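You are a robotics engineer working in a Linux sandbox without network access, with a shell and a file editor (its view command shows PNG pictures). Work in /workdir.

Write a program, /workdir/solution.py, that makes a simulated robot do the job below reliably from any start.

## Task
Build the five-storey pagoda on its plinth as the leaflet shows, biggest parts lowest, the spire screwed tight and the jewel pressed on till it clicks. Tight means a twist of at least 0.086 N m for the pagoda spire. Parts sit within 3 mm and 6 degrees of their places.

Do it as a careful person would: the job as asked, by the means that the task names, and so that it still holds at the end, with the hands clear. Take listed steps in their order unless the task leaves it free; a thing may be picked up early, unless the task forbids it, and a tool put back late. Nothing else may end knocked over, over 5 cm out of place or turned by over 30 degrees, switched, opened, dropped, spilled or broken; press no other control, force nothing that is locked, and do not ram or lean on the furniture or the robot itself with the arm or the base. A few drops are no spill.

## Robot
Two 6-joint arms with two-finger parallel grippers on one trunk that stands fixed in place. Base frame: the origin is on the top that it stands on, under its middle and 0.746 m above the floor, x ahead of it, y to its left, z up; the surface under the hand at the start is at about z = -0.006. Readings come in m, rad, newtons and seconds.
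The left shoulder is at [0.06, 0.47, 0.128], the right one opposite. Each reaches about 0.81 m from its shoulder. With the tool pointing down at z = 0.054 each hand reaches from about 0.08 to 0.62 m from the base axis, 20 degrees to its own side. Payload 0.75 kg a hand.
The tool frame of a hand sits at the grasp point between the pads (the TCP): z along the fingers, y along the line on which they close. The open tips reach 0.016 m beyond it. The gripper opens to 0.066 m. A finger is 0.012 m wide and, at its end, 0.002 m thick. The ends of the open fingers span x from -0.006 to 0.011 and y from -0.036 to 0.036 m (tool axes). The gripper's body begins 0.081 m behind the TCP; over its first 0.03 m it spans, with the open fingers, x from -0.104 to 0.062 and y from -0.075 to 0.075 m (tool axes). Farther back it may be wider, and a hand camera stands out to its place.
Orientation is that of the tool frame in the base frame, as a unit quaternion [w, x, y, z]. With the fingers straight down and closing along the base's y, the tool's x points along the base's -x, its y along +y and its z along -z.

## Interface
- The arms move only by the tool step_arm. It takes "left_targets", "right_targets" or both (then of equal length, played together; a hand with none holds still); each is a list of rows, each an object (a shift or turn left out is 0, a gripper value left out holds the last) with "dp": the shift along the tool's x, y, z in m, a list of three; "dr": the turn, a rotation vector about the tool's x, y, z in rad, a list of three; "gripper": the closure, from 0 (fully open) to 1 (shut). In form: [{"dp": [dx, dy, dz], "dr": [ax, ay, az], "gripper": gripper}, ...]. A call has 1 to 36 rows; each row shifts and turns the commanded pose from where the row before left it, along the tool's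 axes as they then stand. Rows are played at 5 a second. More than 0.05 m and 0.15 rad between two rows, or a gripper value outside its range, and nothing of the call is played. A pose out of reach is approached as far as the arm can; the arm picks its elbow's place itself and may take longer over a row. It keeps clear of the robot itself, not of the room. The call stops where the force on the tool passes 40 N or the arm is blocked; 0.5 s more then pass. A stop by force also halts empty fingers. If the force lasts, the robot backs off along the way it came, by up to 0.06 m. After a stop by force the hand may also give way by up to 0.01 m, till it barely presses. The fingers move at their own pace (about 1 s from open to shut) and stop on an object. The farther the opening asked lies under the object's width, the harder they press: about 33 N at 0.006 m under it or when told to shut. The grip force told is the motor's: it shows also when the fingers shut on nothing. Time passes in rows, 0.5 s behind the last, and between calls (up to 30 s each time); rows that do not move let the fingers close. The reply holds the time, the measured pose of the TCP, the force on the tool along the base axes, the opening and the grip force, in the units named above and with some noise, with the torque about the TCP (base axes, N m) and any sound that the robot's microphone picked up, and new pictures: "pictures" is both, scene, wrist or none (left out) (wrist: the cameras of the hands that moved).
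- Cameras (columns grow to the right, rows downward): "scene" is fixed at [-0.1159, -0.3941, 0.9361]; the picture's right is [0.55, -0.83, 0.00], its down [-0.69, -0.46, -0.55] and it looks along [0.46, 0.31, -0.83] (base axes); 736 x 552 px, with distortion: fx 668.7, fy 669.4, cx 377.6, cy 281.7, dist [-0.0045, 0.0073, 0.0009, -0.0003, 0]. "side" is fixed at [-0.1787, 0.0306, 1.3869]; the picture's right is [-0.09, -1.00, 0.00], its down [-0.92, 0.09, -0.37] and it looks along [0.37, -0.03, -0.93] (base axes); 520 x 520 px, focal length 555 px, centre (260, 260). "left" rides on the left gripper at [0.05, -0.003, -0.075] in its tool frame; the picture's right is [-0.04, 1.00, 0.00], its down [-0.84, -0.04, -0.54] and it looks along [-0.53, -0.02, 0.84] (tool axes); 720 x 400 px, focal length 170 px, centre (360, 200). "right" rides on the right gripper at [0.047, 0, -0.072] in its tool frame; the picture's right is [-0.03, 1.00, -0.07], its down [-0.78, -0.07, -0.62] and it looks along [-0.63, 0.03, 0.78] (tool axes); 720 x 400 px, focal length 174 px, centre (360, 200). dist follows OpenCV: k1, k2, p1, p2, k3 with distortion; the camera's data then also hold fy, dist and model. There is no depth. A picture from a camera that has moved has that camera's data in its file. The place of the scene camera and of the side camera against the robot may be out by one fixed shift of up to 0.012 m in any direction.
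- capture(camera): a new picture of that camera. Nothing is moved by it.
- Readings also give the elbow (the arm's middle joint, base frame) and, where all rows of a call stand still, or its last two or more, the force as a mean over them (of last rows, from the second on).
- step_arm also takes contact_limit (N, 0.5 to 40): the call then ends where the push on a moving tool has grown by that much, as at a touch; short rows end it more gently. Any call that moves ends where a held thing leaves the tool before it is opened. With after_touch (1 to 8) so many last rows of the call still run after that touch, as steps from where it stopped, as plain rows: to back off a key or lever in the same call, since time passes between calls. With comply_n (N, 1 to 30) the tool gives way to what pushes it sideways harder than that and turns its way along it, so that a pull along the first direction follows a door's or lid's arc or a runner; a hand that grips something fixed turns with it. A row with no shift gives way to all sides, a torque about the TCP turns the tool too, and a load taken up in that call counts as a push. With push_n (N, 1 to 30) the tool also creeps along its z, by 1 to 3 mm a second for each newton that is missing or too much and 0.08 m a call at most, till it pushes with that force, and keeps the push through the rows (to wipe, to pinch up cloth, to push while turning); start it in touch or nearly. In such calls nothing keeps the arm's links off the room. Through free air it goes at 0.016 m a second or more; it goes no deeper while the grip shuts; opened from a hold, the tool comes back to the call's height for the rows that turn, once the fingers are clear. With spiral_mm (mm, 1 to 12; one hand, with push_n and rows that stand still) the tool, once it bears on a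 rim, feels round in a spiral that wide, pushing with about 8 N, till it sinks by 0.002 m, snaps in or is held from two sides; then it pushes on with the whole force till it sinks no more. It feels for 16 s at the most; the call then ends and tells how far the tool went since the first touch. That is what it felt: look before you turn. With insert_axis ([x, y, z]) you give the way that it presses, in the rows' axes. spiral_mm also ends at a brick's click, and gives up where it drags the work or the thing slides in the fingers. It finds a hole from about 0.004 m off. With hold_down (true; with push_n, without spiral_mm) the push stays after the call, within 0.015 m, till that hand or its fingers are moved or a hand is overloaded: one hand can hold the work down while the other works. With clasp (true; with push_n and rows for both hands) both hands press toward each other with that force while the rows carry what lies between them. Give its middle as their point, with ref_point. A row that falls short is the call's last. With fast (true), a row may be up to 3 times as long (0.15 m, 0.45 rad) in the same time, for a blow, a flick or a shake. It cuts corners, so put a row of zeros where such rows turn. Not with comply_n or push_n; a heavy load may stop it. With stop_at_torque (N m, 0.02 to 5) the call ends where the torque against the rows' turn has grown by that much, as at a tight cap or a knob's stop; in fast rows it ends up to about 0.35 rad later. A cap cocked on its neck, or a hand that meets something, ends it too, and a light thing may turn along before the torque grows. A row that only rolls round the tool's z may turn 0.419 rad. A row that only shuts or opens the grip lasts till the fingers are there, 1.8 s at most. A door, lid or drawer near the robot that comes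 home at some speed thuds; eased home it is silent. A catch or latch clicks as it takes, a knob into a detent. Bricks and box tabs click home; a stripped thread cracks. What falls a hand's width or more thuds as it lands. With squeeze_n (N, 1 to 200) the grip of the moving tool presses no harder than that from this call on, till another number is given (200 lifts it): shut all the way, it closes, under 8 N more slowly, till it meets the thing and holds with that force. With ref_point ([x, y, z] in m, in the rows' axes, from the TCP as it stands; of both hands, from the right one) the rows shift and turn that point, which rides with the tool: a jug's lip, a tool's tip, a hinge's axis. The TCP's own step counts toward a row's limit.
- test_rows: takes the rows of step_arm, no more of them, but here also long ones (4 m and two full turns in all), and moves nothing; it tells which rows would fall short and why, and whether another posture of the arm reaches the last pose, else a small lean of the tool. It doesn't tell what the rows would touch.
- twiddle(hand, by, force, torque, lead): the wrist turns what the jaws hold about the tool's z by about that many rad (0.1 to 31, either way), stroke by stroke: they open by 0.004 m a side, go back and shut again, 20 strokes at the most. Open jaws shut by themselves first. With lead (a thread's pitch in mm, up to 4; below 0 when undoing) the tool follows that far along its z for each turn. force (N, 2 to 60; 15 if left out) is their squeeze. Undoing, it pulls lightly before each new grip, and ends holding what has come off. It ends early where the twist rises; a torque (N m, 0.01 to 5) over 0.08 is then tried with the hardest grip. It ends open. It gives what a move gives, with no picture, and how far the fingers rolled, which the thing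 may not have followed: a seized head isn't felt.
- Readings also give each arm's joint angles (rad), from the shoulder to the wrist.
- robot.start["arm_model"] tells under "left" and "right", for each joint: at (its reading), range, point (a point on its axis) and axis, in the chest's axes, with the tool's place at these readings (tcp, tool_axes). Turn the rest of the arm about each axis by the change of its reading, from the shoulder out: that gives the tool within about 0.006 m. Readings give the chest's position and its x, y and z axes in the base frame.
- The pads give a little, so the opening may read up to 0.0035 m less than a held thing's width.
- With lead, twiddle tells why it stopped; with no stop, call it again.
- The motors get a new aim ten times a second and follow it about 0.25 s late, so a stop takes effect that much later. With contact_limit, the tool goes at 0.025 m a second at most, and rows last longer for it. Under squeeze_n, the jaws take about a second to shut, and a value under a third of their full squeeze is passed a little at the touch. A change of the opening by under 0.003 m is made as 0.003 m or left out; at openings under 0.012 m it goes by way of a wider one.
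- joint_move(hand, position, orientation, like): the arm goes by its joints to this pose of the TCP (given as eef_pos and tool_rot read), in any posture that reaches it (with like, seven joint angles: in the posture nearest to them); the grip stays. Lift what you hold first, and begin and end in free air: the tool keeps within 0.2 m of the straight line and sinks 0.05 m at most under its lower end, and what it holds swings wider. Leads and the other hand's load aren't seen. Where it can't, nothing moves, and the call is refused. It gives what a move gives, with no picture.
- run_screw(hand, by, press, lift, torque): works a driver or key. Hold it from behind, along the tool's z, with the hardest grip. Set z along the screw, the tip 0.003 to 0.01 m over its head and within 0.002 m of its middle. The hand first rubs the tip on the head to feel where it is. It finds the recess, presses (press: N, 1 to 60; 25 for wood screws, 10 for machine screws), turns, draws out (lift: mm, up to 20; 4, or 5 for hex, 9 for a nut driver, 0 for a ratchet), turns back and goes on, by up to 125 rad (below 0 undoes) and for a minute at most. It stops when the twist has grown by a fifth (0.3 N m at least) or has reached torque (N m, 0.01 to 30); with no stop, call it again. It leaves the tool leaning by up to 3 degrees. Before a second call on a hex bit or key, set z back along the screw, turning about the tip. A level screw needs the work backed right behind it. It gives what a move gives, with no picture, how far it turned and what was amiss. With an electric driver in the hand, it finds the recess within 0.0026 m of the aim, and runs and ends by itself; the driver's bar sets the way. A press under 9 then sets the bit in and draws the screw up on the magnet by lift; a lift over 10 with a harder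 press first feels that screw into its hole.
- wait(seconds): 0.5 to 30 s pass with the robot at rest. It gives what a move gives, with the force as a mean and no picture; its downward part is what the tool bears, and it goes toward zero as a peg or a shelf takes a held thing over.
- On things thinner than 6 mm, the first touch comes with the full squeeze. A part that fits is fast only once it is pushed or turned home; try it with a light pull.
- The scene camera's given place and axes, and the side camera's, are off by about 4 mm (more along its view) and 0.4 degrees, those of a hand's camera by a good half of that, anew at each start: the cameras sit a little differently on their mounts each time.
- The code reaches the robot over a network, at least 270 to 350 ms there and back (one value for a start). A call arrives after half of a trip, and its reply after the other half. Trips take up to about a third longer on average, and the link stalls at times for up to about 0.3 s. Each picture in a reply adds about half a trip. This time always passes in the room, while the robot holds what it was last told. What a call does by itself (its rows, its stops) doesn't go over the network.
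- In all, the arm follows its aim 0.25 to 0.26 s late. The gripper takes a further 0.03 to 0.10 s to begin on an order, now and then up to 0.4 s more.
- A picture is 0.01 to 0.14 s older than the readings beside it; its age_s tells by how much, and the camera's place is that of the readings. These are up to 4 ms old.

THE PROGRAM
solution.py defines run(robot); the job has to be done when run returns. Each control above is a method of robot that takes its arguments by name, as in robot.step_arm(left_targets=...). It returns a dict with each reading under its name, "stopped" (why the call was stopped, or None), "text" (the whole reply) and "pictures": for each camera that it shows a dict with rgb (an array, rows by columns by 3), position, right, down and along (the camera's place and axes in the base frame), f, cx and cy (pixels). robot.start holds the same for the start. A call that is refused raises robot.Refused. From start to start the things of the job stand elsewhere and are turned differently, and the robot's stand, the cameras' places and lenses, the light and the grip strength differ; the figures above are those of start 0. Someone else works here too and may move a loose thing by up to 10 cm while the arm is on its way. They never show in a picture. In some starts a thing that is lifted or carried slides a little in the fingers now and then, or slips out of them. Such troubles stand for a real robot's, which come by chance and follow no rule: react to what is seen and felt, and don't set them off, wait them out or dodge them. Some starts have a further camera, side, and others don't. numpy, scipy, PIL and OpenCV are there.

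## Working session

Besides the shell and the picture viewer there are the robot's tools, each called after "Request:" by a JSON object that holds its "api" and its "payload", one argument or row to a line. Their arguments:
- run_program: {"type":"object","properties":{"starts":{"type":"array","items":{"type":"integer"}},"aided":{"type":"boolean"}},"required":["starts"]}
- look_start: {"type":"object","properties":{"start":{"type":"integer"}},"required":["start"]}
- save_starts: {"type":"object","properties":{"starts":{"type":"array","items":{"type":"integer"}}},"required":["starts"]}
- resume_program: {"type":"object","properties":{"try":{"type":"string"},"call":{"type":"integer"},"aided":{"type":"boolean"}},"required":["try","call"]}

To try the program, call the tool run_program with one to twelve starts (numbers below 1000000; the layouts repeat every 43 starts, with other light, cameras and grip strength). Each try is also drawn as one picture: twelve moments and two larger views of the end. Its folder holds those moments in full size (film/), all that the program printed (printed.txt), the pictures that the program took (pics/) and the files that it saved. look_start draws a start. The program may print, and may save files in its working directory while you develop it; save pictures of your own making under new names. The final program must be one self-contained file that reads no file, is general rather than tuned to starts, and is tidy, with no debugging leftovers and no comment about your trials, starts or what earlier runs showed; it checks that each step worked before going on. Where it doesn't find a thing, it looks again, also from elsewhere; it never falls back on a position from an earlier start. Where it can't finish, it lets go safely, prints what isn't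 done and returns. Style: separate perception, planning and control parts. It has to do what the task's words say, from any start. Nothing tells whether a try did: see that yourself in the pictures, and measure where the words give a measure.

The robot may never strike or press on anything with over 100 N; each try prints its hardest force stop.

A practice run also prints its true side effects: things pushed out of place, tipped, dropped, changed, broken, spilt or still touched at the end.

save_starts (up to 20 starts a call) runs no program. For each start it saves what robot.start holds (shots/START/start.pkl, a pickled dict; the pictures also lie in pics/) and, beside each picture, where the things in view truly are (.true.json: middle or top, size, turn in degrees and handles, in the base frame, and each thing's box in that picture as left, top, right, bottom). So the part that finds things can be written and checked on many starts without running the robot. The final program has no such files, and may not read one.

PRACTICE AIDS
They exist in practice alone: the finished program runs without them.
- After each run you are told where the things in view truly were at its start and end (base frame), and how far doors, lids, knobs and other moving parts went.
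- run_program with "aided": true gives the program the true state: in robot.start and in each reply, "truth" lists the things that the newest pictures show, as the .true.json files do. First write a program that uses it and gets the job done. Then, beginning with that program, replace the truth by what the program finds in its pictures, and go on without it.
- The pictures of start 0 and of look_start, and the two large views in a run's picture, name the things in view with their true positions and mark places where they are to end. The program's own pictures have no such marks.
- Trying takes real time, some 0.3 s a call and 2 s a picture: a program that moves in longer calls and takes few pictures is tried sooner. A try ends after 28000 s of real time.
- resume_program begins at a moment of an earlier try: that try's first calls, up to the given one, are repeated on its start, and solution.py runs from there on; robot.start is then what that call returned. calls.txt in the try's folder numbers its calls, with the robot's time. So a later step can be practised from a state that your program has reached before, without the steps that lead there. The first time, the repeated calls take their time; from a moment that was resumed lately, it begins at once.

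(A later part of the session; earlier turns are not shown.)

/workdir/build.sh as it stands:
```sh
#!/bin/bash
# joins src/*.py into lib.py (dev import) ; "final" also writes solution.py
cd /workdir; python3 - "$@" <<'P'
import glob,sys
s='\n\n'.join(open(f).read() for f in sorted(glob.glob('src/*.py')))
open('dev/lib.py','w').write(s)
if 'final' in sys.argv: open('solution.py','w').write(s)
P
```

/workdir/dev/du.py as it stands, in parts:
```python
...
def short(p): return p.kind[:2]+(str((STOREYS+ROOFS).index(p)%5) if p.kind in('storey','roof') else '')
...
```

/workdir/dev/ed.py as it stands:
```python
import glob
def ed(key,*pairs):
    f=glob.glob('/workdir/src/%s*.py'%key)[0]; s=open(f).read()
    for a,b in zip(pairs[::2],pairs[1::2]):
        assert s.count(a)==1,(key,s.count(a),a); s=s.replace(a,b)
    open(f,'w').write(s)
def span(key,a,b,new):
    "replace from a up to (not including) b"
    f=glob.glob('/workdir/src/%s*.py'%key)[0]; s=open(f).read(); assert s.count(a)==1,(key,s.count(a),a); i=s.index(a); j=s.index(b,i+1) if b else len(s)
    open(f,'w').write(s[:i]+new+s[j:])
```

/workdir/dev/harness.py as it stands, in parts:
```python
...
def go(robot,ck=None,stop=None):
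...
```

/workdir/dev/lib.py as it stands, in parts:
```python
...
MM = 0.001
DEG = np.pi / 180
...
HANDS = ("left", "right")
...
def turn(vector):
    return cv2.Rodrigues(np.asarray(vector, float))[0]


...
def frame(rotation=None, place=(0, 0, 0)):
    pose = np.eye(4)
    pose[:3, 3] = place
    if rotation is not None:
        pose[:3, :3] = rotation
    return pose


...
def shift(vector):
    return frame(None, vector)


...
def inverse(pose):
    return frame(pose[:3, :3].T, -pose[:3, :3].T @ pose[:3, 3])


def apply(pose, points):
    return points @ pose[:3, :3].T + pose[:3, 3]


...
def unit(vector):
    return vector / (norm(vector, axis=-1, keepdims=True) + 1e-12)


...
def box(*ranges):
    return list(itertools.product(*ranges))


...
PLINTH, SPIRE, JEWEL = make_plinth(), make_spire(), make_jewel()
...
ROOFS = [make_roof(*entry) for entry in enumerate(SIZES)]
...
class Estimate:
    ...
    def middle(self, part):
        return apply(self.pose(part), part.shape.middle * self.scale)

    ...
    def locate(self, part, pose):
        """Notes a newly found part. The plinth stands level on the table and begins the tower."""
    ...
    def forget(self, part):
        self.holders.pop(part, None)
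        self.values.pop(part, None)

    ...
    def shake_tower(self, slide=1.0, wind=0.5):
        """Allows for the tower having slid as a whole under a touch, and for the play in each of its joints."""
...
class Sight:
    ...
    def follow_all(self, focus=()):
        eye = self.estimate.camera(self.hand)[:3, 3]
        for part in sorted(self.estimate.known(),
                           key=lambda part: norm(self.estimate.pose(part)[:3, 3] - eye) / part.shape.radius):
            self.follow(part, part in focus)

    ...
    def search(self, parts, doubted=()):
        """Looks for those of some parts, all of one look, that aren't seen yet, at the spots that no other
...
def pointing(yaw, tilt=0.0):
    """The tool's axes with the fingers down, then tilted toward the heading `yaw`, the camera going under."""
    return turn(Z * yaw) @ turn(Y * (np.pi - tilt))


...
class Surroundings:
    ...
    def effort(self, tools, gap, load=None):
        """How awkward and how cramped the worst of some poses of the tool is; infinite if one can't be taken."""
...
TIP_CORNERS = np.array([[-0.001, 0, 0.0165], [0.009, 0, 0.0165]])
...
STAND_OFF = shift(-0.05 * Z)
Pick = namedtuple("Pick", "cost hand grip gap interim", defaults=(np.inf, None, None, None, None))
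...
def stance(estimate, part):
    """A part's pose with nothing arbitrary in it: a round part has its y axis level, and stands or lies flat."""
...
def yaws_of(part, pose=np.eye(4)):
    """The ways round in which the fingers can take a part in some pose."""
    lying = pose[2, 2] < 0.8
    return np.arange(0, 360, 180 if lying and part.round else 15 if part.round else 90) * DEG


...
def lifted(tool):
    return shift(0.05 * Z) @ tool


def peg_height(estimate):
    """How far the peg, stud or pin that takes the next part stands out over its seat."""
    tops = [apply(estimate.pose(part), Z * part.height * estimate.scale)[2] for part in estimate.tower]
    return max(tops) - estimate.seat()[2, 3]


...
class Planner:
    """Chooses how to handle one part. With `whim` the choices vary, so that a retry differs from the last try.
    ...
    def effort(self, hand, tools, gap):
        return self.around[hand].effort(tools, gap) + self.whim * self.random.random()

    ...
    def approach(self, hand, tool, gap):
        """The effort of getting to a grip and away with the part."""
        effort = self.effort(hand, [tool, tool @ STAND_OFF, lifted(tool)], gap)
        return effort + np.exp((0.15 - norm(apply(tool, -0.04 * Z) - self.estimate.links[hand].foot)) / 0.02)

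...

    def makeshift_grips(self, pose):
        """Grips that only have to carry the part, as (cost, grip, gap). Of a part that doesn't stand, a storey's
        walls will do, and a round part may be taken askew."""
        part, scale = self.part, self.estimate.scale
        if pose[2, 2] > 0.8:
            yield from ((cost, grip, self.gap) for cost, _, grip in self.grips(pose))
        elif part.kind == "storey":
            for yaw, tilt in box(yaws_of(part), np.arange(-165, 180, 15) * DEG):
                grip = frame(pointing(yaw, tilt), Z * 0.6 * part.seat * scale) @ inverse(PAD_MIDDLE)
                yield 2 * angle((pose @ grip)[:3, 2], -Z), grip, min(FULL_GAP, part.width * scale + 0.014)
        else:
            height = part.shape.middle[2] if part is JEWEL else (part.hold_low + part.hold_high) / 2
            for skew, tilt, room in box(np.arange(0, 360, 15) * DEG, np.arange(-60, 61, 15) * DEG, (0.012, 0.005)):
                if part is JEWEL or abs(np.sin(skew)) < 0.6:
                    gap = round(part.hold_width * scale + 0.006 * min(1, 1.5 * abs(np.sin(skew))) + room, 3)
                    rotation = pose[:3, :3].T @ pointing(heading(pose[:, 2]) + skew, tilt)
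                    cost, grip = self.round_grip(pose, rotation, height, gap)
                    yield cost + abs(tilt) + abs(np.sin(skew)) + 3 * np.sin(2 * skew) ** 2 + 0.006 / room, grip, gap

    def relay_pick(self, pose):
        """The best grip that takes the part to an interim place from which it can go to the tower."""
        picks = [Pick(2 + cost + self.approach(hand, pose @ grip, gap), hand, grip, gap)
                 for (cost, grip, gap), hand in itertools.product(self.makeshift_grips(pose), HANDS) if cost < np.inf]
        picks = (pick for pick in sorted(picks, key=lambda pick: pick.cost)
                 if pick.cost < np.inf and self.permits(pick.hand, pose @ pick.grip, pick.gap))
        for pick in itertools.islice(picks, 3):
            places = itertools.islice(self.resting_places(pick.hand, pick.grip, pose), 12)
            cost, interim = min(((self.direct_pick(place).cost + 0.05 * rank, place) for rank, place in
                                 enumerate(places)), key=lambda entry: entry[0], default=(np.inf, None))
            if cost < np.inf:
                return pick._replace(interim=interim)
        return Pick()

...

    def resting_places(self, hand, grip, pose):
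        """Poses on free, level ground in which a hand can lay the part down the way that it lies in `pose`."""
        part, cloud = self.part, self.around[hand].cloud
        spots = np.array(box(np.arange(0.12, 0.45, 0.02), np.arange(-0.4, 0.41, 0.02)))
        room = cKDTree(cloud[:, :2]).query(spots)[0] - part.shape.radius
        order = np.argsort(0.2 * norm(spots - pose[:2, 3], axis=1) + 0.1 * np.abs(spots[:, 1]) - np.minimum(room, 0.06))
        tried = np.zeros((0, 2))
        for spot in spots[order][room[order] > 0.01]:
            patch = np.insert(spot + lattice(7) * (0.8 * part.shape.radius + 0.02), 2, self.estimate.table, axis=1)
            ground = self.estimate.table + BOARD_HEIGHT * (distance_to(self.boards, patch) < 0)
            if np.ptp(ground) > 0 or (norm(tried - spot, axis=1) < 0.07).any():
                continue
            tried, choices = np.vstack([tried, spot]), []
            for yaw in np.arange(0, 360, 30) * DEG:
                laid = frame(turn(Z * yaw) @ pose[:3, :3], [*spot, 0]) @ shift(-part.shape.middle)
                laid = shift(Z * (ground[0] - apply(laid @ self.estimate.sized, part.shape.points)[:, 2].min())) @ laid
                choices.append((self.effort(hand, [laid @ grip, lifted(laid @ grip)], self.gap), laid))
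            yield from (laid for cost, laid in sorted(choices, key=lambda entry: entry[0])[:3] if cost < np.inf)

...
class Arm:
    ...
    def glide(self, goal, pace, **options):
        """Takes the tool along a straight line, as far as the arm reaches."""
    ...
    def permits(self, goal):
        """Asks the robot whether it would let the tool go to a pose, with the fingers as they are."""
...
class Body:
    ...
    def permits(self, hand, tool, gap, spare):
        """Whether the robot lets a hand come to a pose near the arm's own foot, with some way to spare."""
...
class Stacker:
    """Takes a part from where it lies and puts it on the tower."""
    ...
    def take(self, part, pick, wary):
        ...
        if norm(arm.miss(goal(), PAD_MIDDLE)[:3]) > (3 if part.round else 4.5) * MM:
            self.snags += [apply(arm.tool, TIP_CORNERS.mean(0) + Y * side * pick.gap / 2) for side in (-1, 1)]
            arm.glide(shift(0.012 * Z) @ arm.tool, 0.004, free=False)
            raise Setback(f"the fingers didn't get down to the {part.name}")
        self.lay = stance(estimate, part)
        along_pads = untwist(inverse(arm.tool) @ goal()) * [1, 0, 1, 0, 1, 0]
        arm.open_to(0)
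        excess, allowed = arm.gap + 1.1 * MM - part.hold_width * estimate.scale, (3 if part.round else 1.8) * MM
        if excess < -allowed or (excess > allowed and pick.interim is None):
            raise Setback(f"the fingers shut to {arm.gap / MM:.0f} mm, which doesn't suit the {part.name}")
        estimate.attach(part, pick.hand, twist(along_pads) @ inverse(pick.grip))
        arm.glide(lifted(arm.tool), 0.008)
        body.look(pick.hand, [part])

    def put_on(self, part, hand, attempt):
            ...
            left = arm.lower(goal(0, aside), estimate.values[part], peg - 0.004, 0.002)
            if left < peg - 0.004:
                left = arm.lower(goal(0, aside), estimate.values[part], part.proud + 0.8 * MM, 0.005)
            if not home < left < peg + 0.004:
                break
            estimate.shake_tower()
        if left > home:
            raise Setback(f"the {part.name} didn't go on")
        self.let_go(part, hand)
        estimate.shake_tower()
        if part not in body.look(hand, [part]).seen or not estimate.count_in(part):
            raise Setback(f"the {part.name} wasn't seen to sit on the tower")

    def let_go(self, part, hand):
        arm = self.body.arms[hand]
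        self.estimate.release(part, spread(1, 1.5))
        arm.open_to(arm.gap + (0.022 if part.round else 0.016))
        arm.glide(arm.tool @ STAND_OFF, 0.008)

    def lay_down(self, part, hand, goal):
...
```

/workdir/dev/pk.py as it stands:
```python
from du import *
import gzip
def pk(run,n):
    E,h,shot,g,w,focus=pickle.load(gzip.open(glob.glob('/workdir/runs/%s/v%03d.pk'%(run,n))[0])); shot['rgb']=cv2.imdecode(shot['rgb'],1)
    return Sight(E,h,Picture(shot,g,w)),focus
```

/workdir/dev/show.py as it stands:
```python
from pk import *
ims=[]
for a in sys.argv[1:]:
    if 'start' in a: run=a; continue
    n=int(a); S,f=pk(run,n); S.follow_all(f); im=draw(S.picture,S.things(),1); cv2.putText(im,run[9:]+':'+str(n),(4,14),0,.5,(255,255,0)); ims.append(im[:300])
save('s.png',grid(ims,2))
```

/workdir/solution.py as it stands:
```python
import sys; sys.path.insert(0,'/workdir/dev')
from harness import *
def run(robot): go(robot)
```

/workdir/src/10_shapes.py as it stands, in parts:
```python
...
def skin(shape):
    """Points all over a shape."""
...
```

```bash
cd /workdir && python3 - <<'P'
import sys; sys.path.insert(0,'dev')
from ed import *
ed('45','''def peg_height(estimate):''','''def overturned(part, pose):
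    return part.kind == "roof" and pose[2, 2] < 0


def retreat(part):
    """How a hand draws back from a part that it has laid down. A roof on edge needs room to fall."""
    return STAND_OFF @ STAND_OFF if part.kind == "roof" else STAND_OFF


def peg_height(estimate):''',
'''    def makeshift_grips(self, pose):''','''    def hole_grips(self):
        """The ways to take an overturned roof, with one fingertip in its hole and one against its eave."""
        inner, outer = np.array([self.part.hole, self.part.width]) * self.estimate.scale / 2
        for yaw, side, (tilt, corner) in box(yaws_of(self.part), (-1, 1), zip((-36 * DEG, 40 * DEG), TIP_CORNERS)):
            grip = frame(turn(X * np.pi) @ pointing(yaw, tilt), 3.8 * MM * Z)
            yield 0, grip @ shift(Y * side * (inner + outer) / 2 - corner), outer - inner + 0.008

    def turning_pick(self, pose):
        """The best grip that stands an overturned roof on edge, leaning so that it falls right side up."""
        for pick in self.ranked(pose, self.hole_grips()):
            leaning = frame(pointing(0, 70 * DEG) @ pick.grip[:3, :3].T, pose[:3, 3])
            for place in () if overturned(self.part, leaning) else self.resting_places(pick.hand, pick.grip, leaning):
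                return pick._replace(interim=place)
        return Pick()

    def makeshift_grips(self, pose):''',
'''        elif part.kind == "storey":
            for yaw, tilt in box(''','''        elif part.kind == "roof":
            yield from self.hole_grips()
        elif part.kind == "storey":
            for yaw, tilt in box(''')
span('45','    def relay_pick(self, pose):','    def resting_places(','''    def ranked(self, pose, grips):
        """Those of some (cost, grip, gap) that a hand can get to, as picks, the easiest first."""
        picks = [Pick(2 + cost + self.approach(hand, pose @ grip, gap), hand, grip, gap)
                 for (cost, grip, gap), hand in itertools.product(grips, HANDS) if cost < np.inf]
        return (pick for pick in sorted(picks, key=lambda pick: pick.cost)
                if pick.cost < np.inf and self.permits(pick.hand, pose @ pick.grip, pick.gap))

    def relay_pick(self, pose, onward):
        """The best grip that takes the part to an interim place from which the pick `onward` can be made."""
        for pick in itertools.islice(self.ranked(pose, self.makeshift_grips(pose)), 3):
            places = itertools.islice(self.resting_places(pick.hand, pick.grip, pose), 12)
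            cost, interim = min(((onward(place).cost + 0.05 * rank, place) for rank, place in enumerate(places)),
                                key=lambda entry: entry[0], default=(np.inf, None))
            if cost < np.inf:
                return pick._replace(interim=interim)
        return Pick()

    def pick(self):
        """How to take the part: straight to where it has to go or, where that is hard, to an interim place."""
        pose = stance(self.estimate, self.part)
        onward = self.turning_pick if overturned(self.part, pose) else self.direct_pick
        direct = onward(pose)
        return direct if direct.cost < 5 else min(direct, self.relay_pick(pose, onward), key=lambda pick: pick.cost)

''')
ed('45','''                choices.append((self.effort(hand, [laid @ grip, lifted(laid @ grip)], self.gap), laid))
''','''                tool = laid @ grip
                choices.append((self.effort(hand, [tool, lifted(tool), tool @ retreat(part)], self.gap), laid))
''')
ed('60','''        if excess < -allowed or (excess > allowed and pick.interim is None):
''','''        if abs(excess) > allowed and pick.interim is None:
''','''        self.let_go(part, hand)
        estimate.shake_tower()''','''        self.let_go(part, hand, STAND_OFF)
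        estimate.shake_tower()''','''    def let_go(self, part, hand):''','''    def let_go(self, part, hand, way_back):''','''        arm.glide(arm.tool @ STAND_OFF, 0.008)
''','''        arm.glide(arm.tool @ way_back, 0.008)
''','''0.0025)
        self.let_go(part, hand)
''','''0.0025)
        self.let_go(part, hand, retreat(part))
''')
P
./build.sh; cd dev; cat > over.py <<'P'
from pk import *
import time
def tl(T): return round(np.degrees(np.arctan2(-T[2,0],-T[2,2])))
S,f=pk('048_start401',392); E=S.estimate; p=ROOFS[3]; E.forget(p); S.follow_all(f); S.search([p])
def plan(p):
    t=time.time(); k=Planner(E,p,1).pick()
    return (k.hand and (k.hand,round(k.cost,1),tl(E.pose(p)@k.grip),(k.interim[:3,3]*1000).round().tolist(),'TURN' if k.interim[2,2]>0 else 'relay'),round(time.time()-t,1))
print(plan(p))
rng=np.random.default_rng(0); c=E.pose(PLINTH)[:3,3]
for p in ROOFS[3],ROOFS[4]:
  for i in range(14):
    a=i/14*2*np.pi; r=rng.uniform(.11,.17); E.locate(p,frame(turn(Z*rng.uniform(0,7))@turn(X*np.pi),c+[r*np.cos(a),r*np.sin(a),.0186]))
    print(short(p),(E.pose(p)[:2,3]*1000).round(),plan(p))
  E.forget(p)
P
python3 over.py
```

```text
(('right', np.float64(3.4), -36, [111.0, -120.0, 45.0], 'TURN'), 0.1)
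ro3 [435. 110.] (('left', np.float64(3.1), -36, [364.0, 308.0, 53.0], 'TURN'), 0.1)
ro3 [389. 159.] (('left', np.float64(3.0), -36, [364.0, 308.0, 53.0], 'TURN'), 0.1)
ro3 [386. 234.] (('left', np.float64(2.9), -36, [360.0, 309.0, 53.0], 'TURN'), 0.1)
ro3 [320. 253.] (('left', np.float64(2.7), -36, [324.0, 328.0, 53.0], 'TURN'), 0.1)
ro3 [255. 249.] (('left', np.float64(2.7), -36, [304.0, 328.0, 53.0], 'TURN'), 0.1)
ro3 [188. 234.] (('left', np.float64(2.7), -36, [128.0, 244.0, 45.0], 'TURN'), 0.1)
ro3 [142. 180.] (('left', np.float64(2.7), -36, [128.0, 244.0, 45.0], 'TURN'), 0.1)
ro3 [133. 110.] (('left', np.float64(3.0), -36, [112.0, 104.0, 45.0], 'TURN'), 0.1)
ro3 [141.  40.] (('right', np.float64(2.8), -36, [111.0, -120.0, 45.0], 'TURN'), 0.1)
ro3 [207.  10.] (('right', np.float64(4.8), -36, [124.0, -128.0, 45.0], 'TURN'), 0.1)
ro3 [262.   1.] (('right', np.float64(3.3), -36, [111.0, -120.0, 45.0], 'TURN'), 0.1)
ro3 [321. -37.] (('left', np.float64(2.9), -36, [132.0, 64.0, 45.0], 'TURN'), 0.1)
ro3 [379.  -5.] (('right', np.float64(3.6), -36, [124.0, -128.0, 45.0], 'TURN'), 0.1)
ro3 [440.  36.] (('right', np.float64(3.1), -36, [124.0, -128.0, 45.0], 'TURN'), 0.1)
ro4 [438. 110.] (('left', np.float64(3.9), -36, [351.0, -100.0, 48.0], 'TURN'), 0.1)
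ro4 [424. 176.] (('left', np.float64(2.7), -36, [360.0, 309.0, 48.0], 'TURN'), 0.1)
ro4 [361. 202.] (('left', np.float64(3.0), -36, [364.0, 308.0, 48.0], 'TURN'), 0.1)
ro4 [319. 248.] (('left', np.float64(2.7), -36, [304.0, 308.0, 48.0], 'TURN'), 0.1)
ro4 [256. 246.] (('left', np.float64(2.7), -36, [284.0, 308.0, 48.0], 'TURN'), 0.1)
ro4 [184. 240.] (('left', np.float64(2.8), -36, [128.0, 244.0, 41.0], 'TURN'), 0.1)
ro4 [157. 173.] (('left', np.float64(2.8), -36, [128.0, 224.0, 41.0], 'TURN'), 0.1)
ro4 [142. 110.] (('left', np.float64(3.0), -36, [112.0, 104.0, 41.0], 'TURN'), 0.1)
ro4 [167.  52.] (('right', np.float64(4.1), -36, [144.0, 32.0, 41.0], 'TURN'), 0.1)
ro4 [210.  13.] (('left', np.float64(3.4), 40, [120.0, -160.0, 20.0], 'relay'), 0.8)
ro4 [262.  -2.] (('right', np.float64(3.1), -36, [132.0, -84.0, 41.0], 'TURN'), 0.1)
ro4 [322. -43.] (('right', np.float64(2.9), -36, [364.0, -108.0, 48.0], 'TURN'), 0.1)
ro4 [389. -17.] (('right', np.float64(3.0), -36, [364.0, -108.0, 48.0], 'TURN'), 0.1)
ro4 [404.  53.] (('right', np.float64(4.5), -36, [364.0, -108.0, 48.0], 'TURN'), 0.1)
```

```bash
cd /workdir && ls runs/048_start401/c377.ck && cat > solution.py <<'P'
import sys; sys.path.insert(0,'/workdir/dev')
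from harness import *
def run(robot): go(robot,ck='048_start401/c377',stop='smallest storey')
P
```

```text
runs/048_start401/c377.ck
```

Request:
{"api": "resume_program", "payload": {
  "try": "048_start401",
  "call": 377,
  "aided": true
}}

```text
start 401: the program ran to its end; ended at 1337 s after 183 calls; force stops 0; side effects: none; picture: runs/049_start401/film.png
truly, at the start (base frame, m): pagoda plinth middle [0.287, 0.112, 0.014], turned -74.0 degrees; biggest pagoda storey middle [0.181, -0.176, 0.031], turned 12.0 degrees; biggest pagoda roof middle [0.409, 0.409, 0.017], turned 3.0 degrees; big pagoda storey middle [0.263, -0.293, 0.031], turned 64.0 degrees; big pagoda roof middle [0.273, 0.292, 0.017], turned -10.0 degrees; medium pagoda storey middle [0.245, -0.089, 0.031], turned 0.0 degrees; medium pagoda roof middle [0.277, 0.418, 0.017], turned 174.0 degrees; small pagoda storey middle [0.325, -0.089, 0.031], turned 127.0 degrees; small pagoda roof middle [0.393, 0.281, 0.017], turned 175.0 degrees; smallest pagoda storey middle [0.259, -0.183, 0.032], turned 78.0 degrees; smallest pagoda roof middle [0.41, -0.094, 0.016], turned 82.0 degrees; pagoda spire middle [0.412, -0.284, 0.015], turned 105.0 degrees; spire jewel middle [0.152, -0.271, 0.006], turned -52.0 degrees; storey board middle [0.334, -0.162, 0.007], turned -90.0 degrees; pagoda leaflet middle [0.584, 0.062, 0.132], turned -93.0 degrees; roof board middle [0.34, 0.358, 0.004], turned -95.0 degrees
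truly, at the end (base frame, m): pagoda plinth middle [0.287, 0.112, 0.014], turned -74.0 degrees; biggest pagoda storey middle [0.255, 0.217, 0.037], turned -75.0 degrees; biggest pagoda roof middle [0.253, 0.223, 0.029], turned 105.0 degrees; big pagoda storey middle [0.236, 0.28, 0.048], turned -166.0 degrees; big pagoda roof middle [0.235, 0.285, 0.043], turned 103.0 degrees; medium pagoda storey middle [0.227, 0.33, 0.032], turned 12.0 degrees; medium pagoda roof middle [0.227, 0.331, 0.019], turned -78.0 degrees; small pagoda storey middle [0.185, 0.418, 0.018], turned 81.0 degrees; small pagoda roof middle [0.197, 0.127, 0.022], turned 157.0 degrees; smallest pagoda storey middle [0.264, -0.199, 0.032], turned 98.0 degrees; smallest pagoda roof middle [0.41, -0.094, 0.016], turned 82.0 degrees; pagoda spire middle [0.412, -0.284, 0.015], turned 105.0 degrees; spire jewel middle [0.152, -0.271, 0.006], turned -52.0 degrees; roof board middle [0.34, 0.358, 0.004], turned -95.0 degrees; storey board middle [0.334, -0.162, 0.007], turned -90.0 degrees
380 Trying to put the small roof on: the small roof is not where it was.
407 g to put the small roof on: the small roof slipped out of the fingers.
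419 Trying to put the small roof on: the tower was not found.
457 Trying to put the small roof on: the tower is not where it was.
475 Trying to put the small roof on: the tower was not found.
527 put the small roof on: the small roof wasn't seen to sit on the tower.
537 Trying to put the small roof on: the tower was not found.
547 Trying to put the small roof on: the tower was not found.
557 Trying to put the small roof on: the tower was not found.
560  put the jewel on; press the jewel till it clicks; inspect the pagoda.
560 calls 8 min cpu 61 s 227 MB
```

```bash
cd /workdir && awk '$1<=420' runs/049_start401/say.txt | cut -c1-200; awk '$1>=386 && $1<=409' runs/049_start401/trace.txt | cut -c1-230
```

```text
377 STEP put the small roof on 0 t None
377 pick (np.float64(1.2), 'left', 15, 51, False)
380 look l ro2:10/2 st3:10/1 | ro3[  4.9  38.4 213.2] 1/173 UNSEEN
380 search ro4[-0.  -2.7  1.2] 1/0 | not st4 ro3
380 PRINT Trying to put the small roof on: the small roof is not where it was.
380 STEP free the hands t 807.5
382 STEP put the small roof on 1 t 815.0
384 look l ro2:9/5 st3:9/2 ro4:9/1 | st3[-0.2 -2.8  0.2] 0/0
386 look l ro2:9/3 st3:9/1 | st3[-0.3 -2.9  0.3] 0/0
388 look l ro4:9/0 sp:7/0 |  UNSEEN
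388 search ro3[-0.2 -2.6  0.3] 173/173 | not
390 look l ro3:9/0 ro4:9/0 st4:8/0 sp:8/0 | ro3[-0.2 -2.7  0.2] 173/173
390 search ro3[-0.2 -2.7  0.2] 173/173 | not
390 pick (np.float64(3.3), 'right', 144, 46, array([ 0.11, -0.12,  0.05]))
394 look r ro3:9/10 pl:8/6 ro4:6/0 | ro3[-0.4 -2.   1. ] 173/173
394 search ro3[-0.4 -2.   1. ] 173/173 ro4[-0.9 -1.9  1.7] 0/0 | not st4
396 settle [ 0.3 -0.2  0.7  7.6  4.7 -6.6] b -1.2
397 look r ro3:9/3 ro4:8/0 | ro3[-0.3 -1.9  1.1] 173/173
397 search ro3[-0.3 -1.9  1.1] 173/173 ro4[-0.9 -1.9  1.7] 0/0 | not st4
402 settle [ 0.4 -0.4 -0.2  1.  -1.3 -3.2] b -1.7
405 look r  | ro3[ 0.2 -1.3  2.1] 172/172 UNSEEN
405 held [-0.3  0.  -0.1  0.   1.7 -0. ] gap 1.3
407 PRINT Trying to put the small roof on: the small roof slipped out of the fingers.
407 STEP free the hands t 895.6
409 STEP put the small roof on 2 t 899.9
413 look r  | st3[ 101.7 -307.8  151.2] 0/90 UNSEEN
413 search | not st3
413 search | not ro2
415 look r  | st3[ 101.7 -307.8  151.2] 0/90 UNSEEN
415 search | not st3
415 search | not ro2
417 look r  | st3[ 101.7 -307.8  151.2] 0/90 UNSEEN
417 search | not st3
417 search | not ro2
419 look r  | st3[ 101.7 -307.8  151.2] 0/90 UNSEEN
419 search | not st3
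419 search | not ro2
419 PRINT Trying to put the small roof on: the tower was not found.
419 STEP free the hands t 933.8
386 [0.0+1.1] 828.0 step l 1 {'pictures': 'wrist'} [0.2838, 0.1283, 0.2723] [2.1, -3.4, 1.3] [0.06, 0.02, -0.03] 0.0661 0.1 {}
387 [0.5+3.5] 834.3 step l 24 {} [0.3422, 0.0184, 0.1217] [-3.3, 6.4, -1.9] [-0.07, 0.02, -0.02] 0.0661 0.1 {}
388 [0.0+1.2] 835.4 step l 1 {'pictures': 'wrist'} [0.3422, 0.0184, 0.1217] [-3.6, 4.2, -1.1] [-0.09, -0.02, 0.01] 0.0661 0.1 {}
389 [1.5+2.4] 839.7 step l 11 {} [0.317, -0.0096, 0.1234] [4.4, -7.3, 2.0] [0.05, 0.05, 0.02] 0.0661 0.2 {}
390 [0.0+1.0] 840.8 step l 1 {'pictures': 'wrist'} [0.3164, -0.0102, 0.1235] [3.8, -7.0, 0.9] [0.07, 0.07, 0.0] 0.0661 0.0 {}
391 [0.4+1.0] 842.6 step r 1 {} [0.2992, -0.4707, 0.2657] [0.6, -0.1, 1.2] [0.02, 0.03, 0.02] 0.047 0.0 {}
392 [0.2+4.7] 850.4 step l 34 {} [0.2969, 0.4729, 0.2678] [3.1, -0.3, 1.9] [0.0, -0.03, 0.01] 0.0661 0.0 {}
393 [0.1+5.1] 858.5 step r 36 {} [0.2855, -0.0224, 0.0797] [1.3, 0.2, 2.1] [-0.13, 0.02, 0.03] 0.047 0.0 {}
394 [0.0+1.0] 859.6 step r 1 {'pictures': 'wrist'} [0.2855, -0.0224, 0.0797] [1.4, 0.6, 1.4] [-0.06, 0.09, 0.06] 0.047 0.2 {}
395 [0.9+2.1] 863.0 step r 8 {} [0.2889, -0.0046, 0.0502] [-1.4, -1.8, 1.4] [-0.06, 0.08, 0.07] 0.047 0.1 {}
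396 [0.0+0.8] 864.3 step r 2 {} [0.2899, -0.0014, 0.0521] [-1.8, -2.8, 0.4] [0.03, 0.01, -0.04] 0.047 0.1 {}
397 [0.0+1.0] 865.3 step r 1 {'pictures': 'wrist'} [0.2899, -0.0013, 0.0521] [-0.5, -2.9, 1.3] [0.03, -0.02, -0.04] 0.047 0.1 {}
398 [0.5+1.9] 868.4 step r 8 {} [0.2899, 0.0069, 0.0402] [-1.6, -2.8, 1.0] [-0.05, 0.08, 0.08] 0.047 0.1 {}
399 [0.0+0.9] 869.6 step r 2 {} [0.2907, 0.008, 0.0401] [-1.8, -2.7, 0.9] [0.0, 0.01, 0.0] 0.047 0.1 {}
400 [0.0+0.8] 870.9 step r 2 {} [0.291, 0.0089, 0.0407] [-1.9, -2.6, 1.4] [0.03, -0.02, -0.01] 0.047 0.0 {}
401 [0.0+0.8] 872.1 step r 2 {} [0.2908, 0.0085, 0.0403] [-2.1, -1.9, -1.1] [0.05, -0.09, -0.07] 0.047 0.2 {}
402 [0.0+0.8] 873.4 step r 2 {} [0.2911, 0.0079, 0.0403] [-1.1, -1.1, -0.2] [0.03, -0.04, -0.07] 0.047 0.0 {}
403 [0.0+2.8] 875.2 step r 1 {} [0.2916, 0.0076, 0.0402] [-1.3, -2.4, -1.0] [0.06, -0.1, -0.06] 0.0368 32.6 {}
404 [0.0+9.7] 878.6 step r 13 {} [0.2901, 0.0067, 0.0812] [0.2, 1.5, -2.6] [0.02, -0.06, -0.04] 0.0368 33.0 {}
405 [0.0+3.4] 879.7 step r 1 {'pictures': 'wrist'} [0.2901, 0.0067, 0.0814] [0.0, 0.1, -4.2] [0.03, -0.07, -0.08] 0.0368 33.0 {}
406 [2.8+19.0] 890.4 step r 36 {} [0.1041, -0.1932, 0.1276] [0.0, 2.7, -1.2] [0.06, 0.06, -0.02] 0.0368 32.7 {}
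407 [0.0+4.4] 895.6 step r 24 {} [0.1024, -0.1545, 0.1113] [0.2, 0.0, 0.5] [0.02, -0.11, -0.02] 0.0 24.5 {'stopped': 'stopped in row 22 (right hand): the held thing left the tool; the commanded pose is now the measured one', 'stop
408 [0.2+0.8] 897.0 step r 1 {} [0.1024, -0.1545, 0.1112] [0.8, -1.2, 0.8] [-0.01, 0.02, 0.0] 0.0159 0.2 {}
409 [0.0+1.6] 899.9 step r 10 {} [0.0555, -0.1553, 0.126] [2.1, -1.9, 0.7] [0.06, 0.07, 0.09] 0.0159 0.0 {}
```

View /workdir/runs/049_start401/film.png

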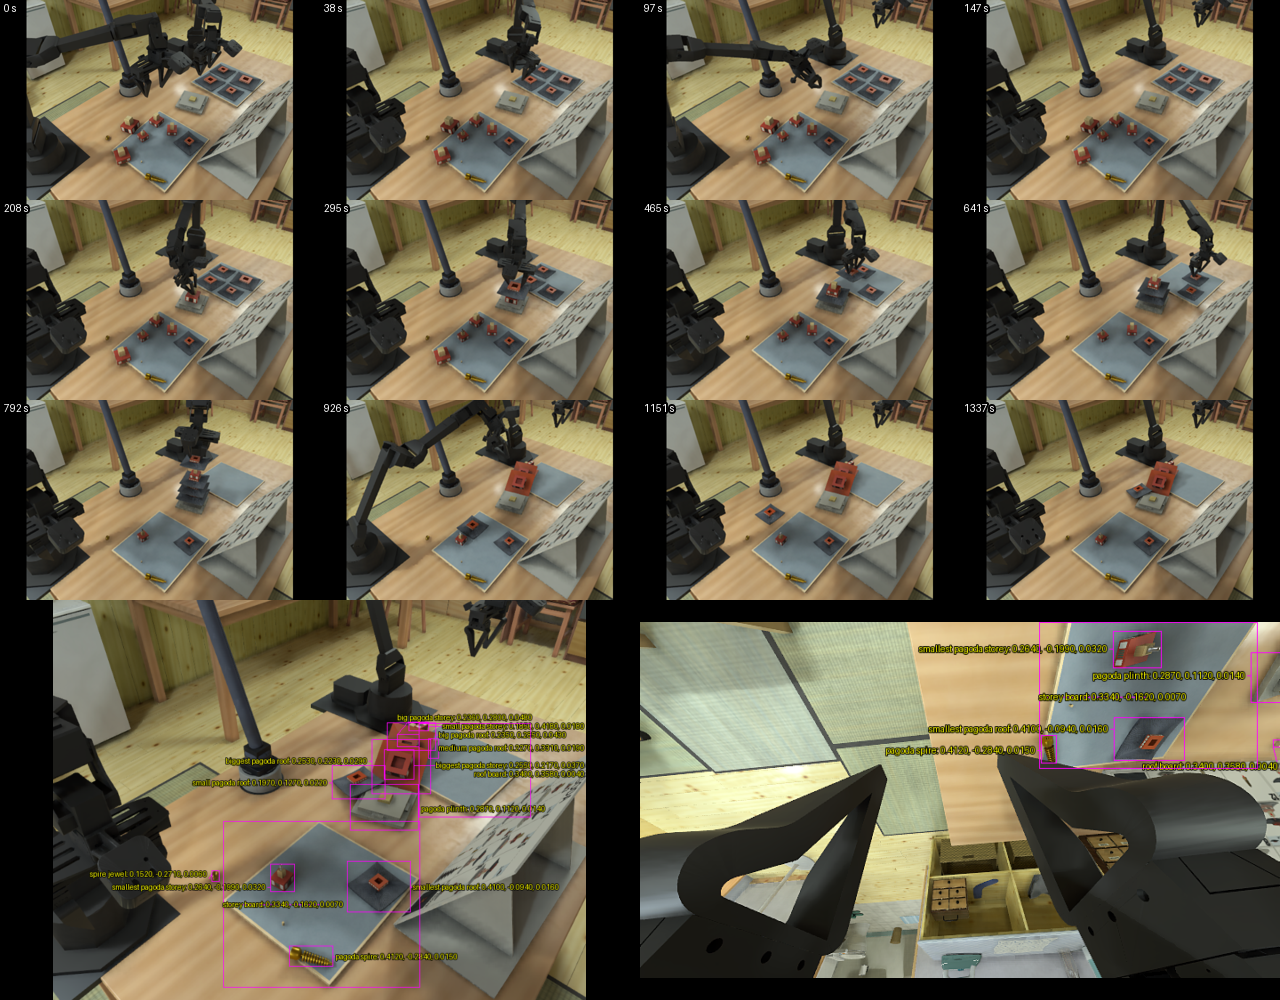

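```bash
cd /workdir/dev && python3 show.py 049_start401 394 397 405 413
```

```text
(no output)
```

View /workdir/view/s.png

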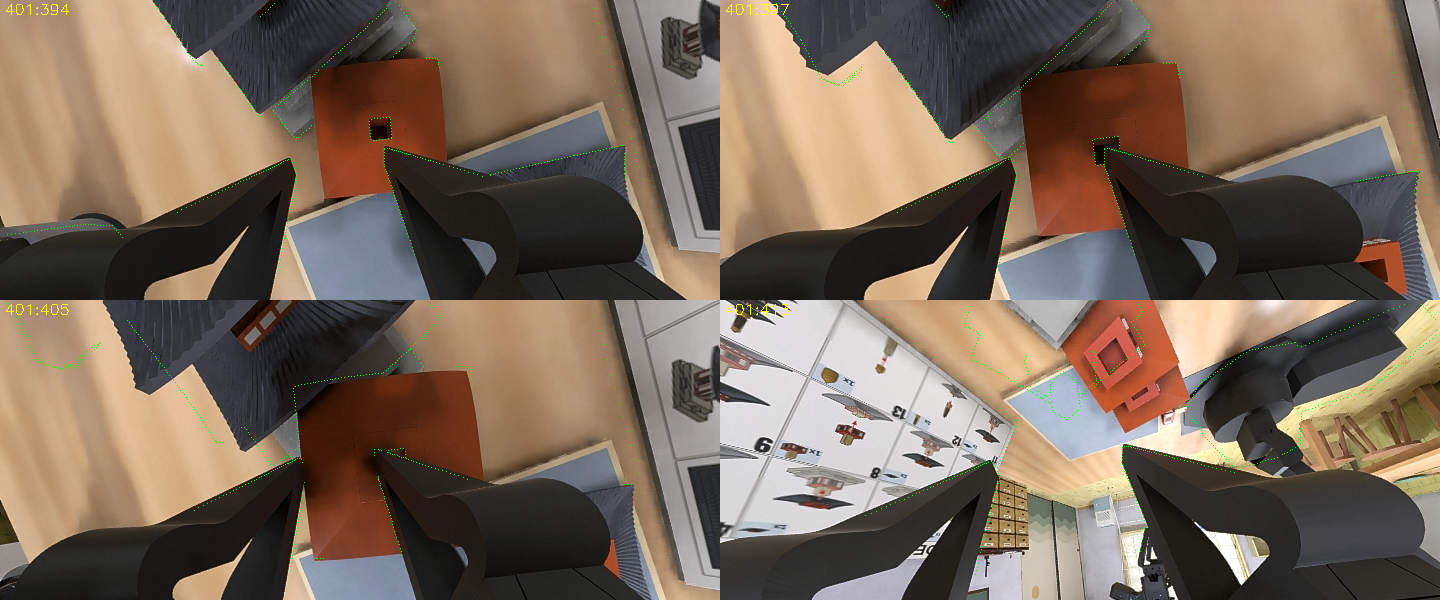

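```bash
cd /workdir; awk '$1>=420 && $1<=457' runs/049_start401/say.txt | cut -c1-150 | head -30
```

```text
421 STEP put the small roof on 3 t 938.8
423 look r  | st3[ 101.7 -307.8  151.2] 0/90 UNSEEN
423 search st3[ 115.9 -314.5  151.1] 0/90 | not
425 look r  | st3[ 115.9 -314.5  151.1] 0/90 UNSEEN
425 search st3[  78.8 -334.   152. ] 4/90 | not
427 look r  |  UNSEEN
427 search | not ro3
429 look r  |
429 search | not st4 ro3 ro4
431 look r  |
431 search | not st4 ro3 ro4
433 look r  |
433 search | not st4 ro3 ro4
435 look r  |  UNSEEN
435 search ro3[ 1.  -3.7  1.4] 0/0 | not
437 look r ro3:9/5 ro4:7/3 sp:9/1 | ro3[-0.2 -3.2  0. ] 0/0
437 search ro3[-0.2 -3.2  0. ] 0/0 | not
437 pick (np.float64(2.4), 'left', 15, 51, False)
442 look l ro3:9/4 ro4:9/0 | ro3[-0.6 -3.1  0.1] 0/0
442 search ro3[-0.6 -3.1  0.1] 0/0 ro4[-0.1 -2.8  0.9] 0/0 | not st4
445 settle [  1.2  -0.2   6.7 -15.7  -4.2   0.6] b -1.3
446 look l ro3:9/2 ro4:8/0 | ro3[-0.7 -3.1  0.2] 0/0
452 settle [ -0.3   0.3  -1.  -17.7  -3.2   3. ] b -0.9
455 look l ro3:9/1 ro4:9/0 | ro3[-0.6 -2.4 -0.4] 1/1
455 held [  0.4  -0.2   0.4  -3.3 -18.   -2.2] gap -1.3
457 look l ro3:9/0 | ro3[-0.4 -1.8  0.2] 0/0 st3[  79.  -333.8  152. ] 4/90 UNSEEN
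457 PRINT Trying to put the small roof on: the tower is not where it was.
457 STEP free the hands t 1034.0
```

```bash
cd /workdir && python3 - <<'P'
import sys; sys.path.insert(0,'dev')
from ed import *
ed('45','''def overturned(part, pose):''','''def way_out(estimate, part):
    """The shift that draws a part out from under the tower's eaves, or None if it can rise where it is."""
    points = apply(inverse(estimate.pose(PLINTH)) @ estimate.pose(part) @ estimate.sized, skin(part.bulk))
    overlap = PLINTH.width * estimate.scale / 2 + 0.004 - np.abs(points[:, :2]).max(1).min()
    away = unit((estimate.middle(part) - estimate.middle(PLINTH)) * [1, 1, 0])
    return shift(away * (1.5 * overlap + 0.008) + 0.005 * Z) if overlap > 0 and ROOFS[0] in estimate.tower else None


def overturned(part, pose):''')
ed('60','''        arm.glide(lifted(arm.tool), 0.008)
''','''        if way_out(estimate, part) is not None:
            arm.glide(way_out(estimate, part) @ arm.tool, 0.004, free=False)
        arm.glide(lifted(arm.tool), 0.008)
''')
P
./build.sh; cat > solution.py <<'P'
import sys; sys.path.insert(0,'/workdir/dev')
from harness import *
oa=Stacker.add
Stacker.add=lambda s,p,a: oa(s,p,a+1)
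def run(robot): go(robot,ck='048_start401/c377',stop='smallest storey')
P
```

```text
(no output)
```

Request:
{"api": "resume_program", "payload": {
  "try": "048_start401",
  "call": 377,
  "aided": true
}}

```text
start 401: the program ran to its end; ended at 1014 s after 79 calls; force stops 0; side effects: none; picture: runs/050_start401/film.png
truly, at the start (base frame, m): pagoda plinth middle [0.287, 0.112, 0.014], turned -74.0 degrees; biggest pagoda storey middle [0.181, -0.176, 0.031], turned 12.0 degrees; biggest pagoda roof middle [0.409, 0.409, 0.017], turned 3.0 degrees; big pagoda storey middle [0.263, -0.293, 0.031], turned 64.0 degrees; big pagoda roof middle [0.273, 0.292, 0.017], turned -10.0 degrees; medium pagoda storey middle [0.245, -0.089, 0.031], turned 0.0 degrees; medium pagoda roof middle [0.277, 0.418, 0.017], turned 174.0 degrees; small pagoda storey middle [0.325, -0.089, 0.031], turned 127.0 degrees; small pagoda roof middle [0.393, 0.281, 0.017], turned 175.0 degrees; smallest pagoda storey middle [0.259, -0.183, 0.032], turned 78.0 degrees; smallest pagoda roof middle [0.41, -0.094, 0.016], turned 82.0 degrees; pagoda spire middle [0.412, -0.284, 0.015], turned 105.0 degrees; spire jewel middle [0.152, -0.271, 0.006], turned -52.0 degrees; storey board middle [0.334, -0.162, 0.007], turned -90.0 degrees; pagoda leaflet middle [0.584, 0.062, 0.132], turned -93.0 degrees; roof board middle [0.34, 0.358, 0.004], turned -95.0 degrees
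truly, at the end (base frame, m): pagoda plinth middle [0.287, 0.112, 0.014], turned -74.0 degrees; biggest pagoda roof middle [0.287, 0.113, 0.057], turned -73.0 degrees; big pagoda roof middle [0.286, 0.112, 0.096], turned -74.0 degrees; medium pagoda roof middle [0.286, 0.113, 0.135], turned 108.0 degrees; small pagoda storey middle [0.286, 0.113, 0.169], turned 107.0 degrees; small pagoda roof middle [0.286, 0.113, 0.175], turned 107.0 degrees; smallest pagoda storey middle [0.261, -0.203, 0.032], turned 78.0 degrees; smallest pagoda roof middle [0.411, -0.113, 0.016], turned 83.0 degrees; pagoda spire middle [0.414, -0.303, 0.015], turned 105.0 degrees; spire jewel middle [0.152, -0.271, 0.006], turned -52.0 degrees; roof board middle [0.34, 0.358, 0.004], turned -95.0 degrees; pagoda leaflet middle [0.584, 0.062, 0.132], turned -93.0 degrees; storey board middle [0.335, -0.183, 0.007], turned -90.0 degrees
456 calls 4 min cpu 12 s 226 MB
```

```bash
cd /workdir && awk '$1>=384 && $1<=432' runs/050_start401/say.txt | grep -v search | cut -c1-170; awk '$1>=396 && $1<=420' runs/050_start401/trace.txt | cut -c1-130; cd dev; python3 show.py 050_start401 $(grep held ../runs/050_start401/say.txt | head -1 | cut -d' ' -f1) $(grep "search ro3" ../runs/050_start401/say.txt | awk '$1>405{print $1}' | head -1)
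```

```text
384 look l ro4:10/0 sp:8/0 |  UNSEEN
386 look l ro3:10/0 ro4:9/0 st4:8/0 sp:7/0 | ro3[-0.4 -2.4  0.4] 173/173
386 pick (np.float64(3.6), 'right', 144, 46, array([ 0.11, -0.12,  0.05]))
390 look r ro3:10/9 pl:8/6 ro4:7/0 | ro3[-0.5 -2.   0.8] 173/173
392 settle [-0.8  0.4  1.4  5.2  0.5 -1.1] b -1.5
393 look r ro3:9/5 ro4:8/1 | ro3[-0.4 -1.9  0.8] 173/173
397 settle [-0.9  0.2  0.2  5.8  2.6 -8.2] b -1.3
401 look r ro3:9/0 pl:7/7 | ro3[ 0. -2.  1.] 173/173
401 held [ 0.1 -0.  -0.3 -4.2  3.1 -1.2] gap 1.6
409 lower [ 0.5 -1.5  2.4 -4.3 11.7 -4.7] b 9.2
411 STEP put the small roof on 1 t 905.4
414 look r ro2:9/1 ro1:10/0 st3:9/1 | st3[-0.2 -2.8  0.1] 0/0
416 look r ro2:9/2 st3:9/0 | st3[-0.3 -2.8  0.2] 0/0
418 look r ro0:7/3 pl:9/0 ro1:8/1 st3:8/1 |  UNSEEN
420 look r ro3:9/0 | ro3[-0.7 -3.4 -0.1] 0/0
420 pick (np.float64(4.0), 'right', 45, 51, False)
424 look r ro3:8/16 | ro3[-1.  -3.  -0.4] 1/0
425 settle [ 1.  -1.  -0.1 -0.5 -0.3  0.1] b -0.5
426 look r ro3:7/10 | ro3[-1.4 -2.8 -0.6] 1/0
428 settle [ 0.1 -0.1  0.8  3.5 -3.3 -7.7] b -0.4
431 look r ro3:6/0 | ro3[-0.8 -2.4 -0.5] 1/0
431 held [-0.3 -0.2 -0.5 -0.8  7.7 -3.7] gap -1.3
396 [0.0+0.8] 858.7 step r 2 {} [0.2913, 0.0091, 0.04] [-1.6, -1.4, -0.6] [0.02, -0.09, -0.07] 0.047 0.1 {}
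397 [0.0+0.8] 860.0 step r 2 {} [0.2922, 0.0076, 0.0394] [-1.3, -1.8, 0.2] [0.04, -0.06, -0.06] 0.047 0.2 {}
398 [0.0+1.5] 861.7 step r 1 {} [0.293, 0.0076, 0.0399] [-1.1, -0.8, 0.5] [0.07, -0.08, -0.07] 0.0371 32.4 {}
399 [0.0+9.5] 867.8 step r 26 {} [0.2987, -0.0299, 0.0413] [1.9, 5.8, -1.6] [0.05, -0.03, 0.04] 0.0371 32.6 {}
400 [0.0+4.7] 871.5 step r 14 {} [0.2958, -0.0299, 0.0844] [-0.4, 0.9, -1.9] [0.0, -0.1, -0.04] 0.0371 33.2 {}
401 [0.0+1.5] 872.5 step r 1 {'pictures': 'wrist'} [0.2957, -0.0298, 0.0848] [0.8, 0.6, -2.0] [0.0, -0.1, -0.09] 0.0371 33.1 {}
402 [1.7+10.8] 882.4 step r 36 {} [0.1067, -0.1852, 0.15] [0.6, -0.7, -1.6] [0.09, 0.01, 0.02] 0.0371 33.0 {}
403 [0.0+7.4] 889.4 step r 31 {} [0.1022, -0.1546, 0.096] [-0.1, 0.8, 0.7] [-0.06, -0.05, -0.02] 0.0371 33.0 {}
404 [0.0+2.8] 892.1 step r 9 {} [0.1025, -0.1573, 0.054] [1.0, -1.8, 0.6] [-0.01, -0.12, -0.02] 0.0371 32.9 {}
405 [0.0+1.2] 893.4 step r 2 {} [0.1017, -0.1559, 0.0515] [0.2, -3.7, 0.4] [-0.04, -0.09, -0.06] 0.0371 32.8 {}
406 [0.0+1.4] 894.6 step r 2 {} [0.1001, -0.1567, 0.0485] [1.2, -1.5, 1.0] [0.0, -0.08, 0.01] 0.0371 33.0 {}
407 [0.0+1.3] 895.9 step r 2 {} [0.1003, -0.1551, 0.0464] [-0.2, -0.1, 1.0] [-0.07, -0.05, -0.11] 0.0371 32.5 {}
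408 [0.0+1.3] 897.2 step r 2 {} [0.1011, -0.155, 0.0445] [-1.8, 0.5, 4.2] [-0.14, -0.1, -0.08] 0.0371 33.3 {}
409 [0.0+1.3] 898.5 step r 2 {} [0.1005, -0.1551, 0.0443] [-1.9, -1.1, 10.6] [-0.07, -0.07, -0.01] 0.0371 33.1 {}
410 [0.0+1.4] 899.9 step r 1 {} [0.1005, -0.1562, 0.0404] [-0.1, 0.3, 1.0] [-0.04, -0.1, 0.01] 0.0531 0.0 {}
411 [0.0+4.8] 905.4 step r 23 {} [0.008, -0.1542, 0.0738] [2.3, -2.5, 1.6] [0.06, 0.08, 0.06] 0.0531 0.1 {}
412 [1.4+5.7] 914.7 step r 36 {} [0.1816, -0.0773, 0.3466] [-0.1, 0.3, -1.7] [-0.1, 0.01, -0.06] 0.0531 0.0 {}
413 [0.0+3.3] 919.6 step r 20 {} [0.2797, 0.072, 0.2649] [3.2, 5.4, 2.0] [-0.11, 0.07, 0.03] 0.0531 0.1 {}
414 [0.0+1.1] 920.6 step r 1 {'pictures': 'wrist'} [0.2797, 0.072, 0.2649] [3.3, 4.9, 1.8] [-0.11, 0.06, 0.02] 0.0531 0.1 {}
415 [0.3+2.4] 924.4 step r 12 {} [0.2643, 0.0775, 0.2696] [-1.5, -4.8, -2.7] [0.1, 0.0, 0.02] 0.0531 0.1 {}
416 [0.0+1.2] 925.4 step r 1 {'pictures': 'wrist'} [0.2635, 0.0775, 0.2694] [-1.0, -5.4, -2.4] [0.05, -0.02, 0.07] 0.0531 0.1 {}
417 [0.3+4.9] 932.9 step r 31 {} [0.1266, -0.1417, 0.136] [1.1, 2.0, 0.3] [-0.1, 0.02, 0.02] 0.0531 0.0 {}
418 [0.0+1.1] 934.0 step r 1 {'pictures': 'wrist'} [0.1265, -0.1419, 0.1365] [0.7, 3.0, -0.3] [-0.13, 0.0, 0.02] 0.0531 0.1 {}
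419 [0.9+4.3] 941.2 step r 27 {} [0.0533, -0.1364, 0.1233] [1.8, -2.6, -0.6] [0.08, 0.06, 0.04] 0.0531 0.1 {}
420 [0.0+1.3] 942.2 step r 1 {'pictures': 'wrist'} [0.0528, -0.1365, 0.123] [1.4, -1.7, 0.2] [0.05, 0.05, 0.01] 0.0531 0.0 {}
```

View /workdir/view/s.png

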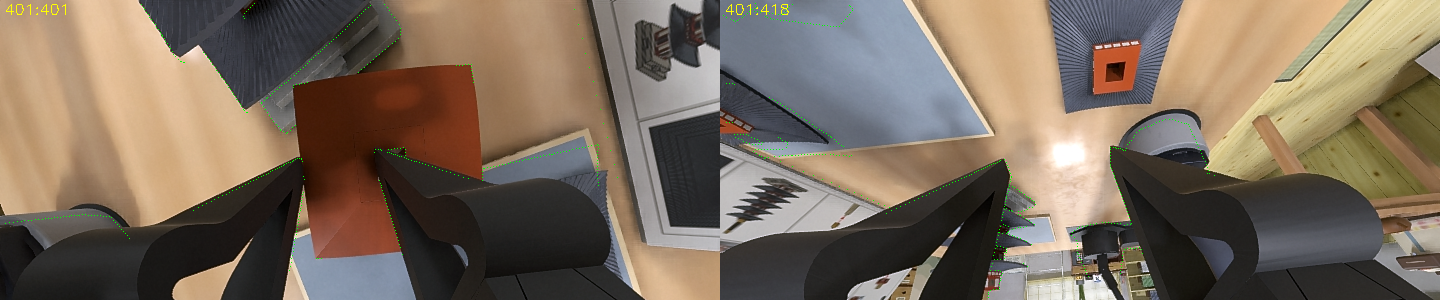

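```bash
cd /workdir && python3 - <<'P'
import sys; sys.path.insert(0,'dev')
from ed import *
span('45','def way_out(estimate, part):','def overturned(','''def way_out(estimate, part):
    """The shifts that draw a part out from under the tower's eaves; none if it can rise where it is."""
    points = apply(inverse(estimate.pose(PLINTH)) @ estimate.pose(part) @ estimate.sized, skin(part.bulk))
    overlap = PLINTH.width * estimate.scale / 2 + 0.004 - np.abs(points[:, :2]).max(1).min()
    away = unit((estimate.middle(part) - estimate.middle(PLINTH)) * [1, 1, 0]) * (1.5 * overlap + 0.008)
    return [shift(0.011 * Z), shift(away + 0.005 * Z)] if overlap > 0 and ROOFS[0] in estimate.tower else []


''')
ed('60','''        if way_out(estimate, part) is not None:
            arm.glide(way_out(estimate, part) @ arm.tool, 0.004, free=False)
''','''        for step in way_out(estimate, part):
            arm.glide(step @ arm.tool, 0.004, free=False)
''')
P
./build.sh
```

```text
(no output)
```

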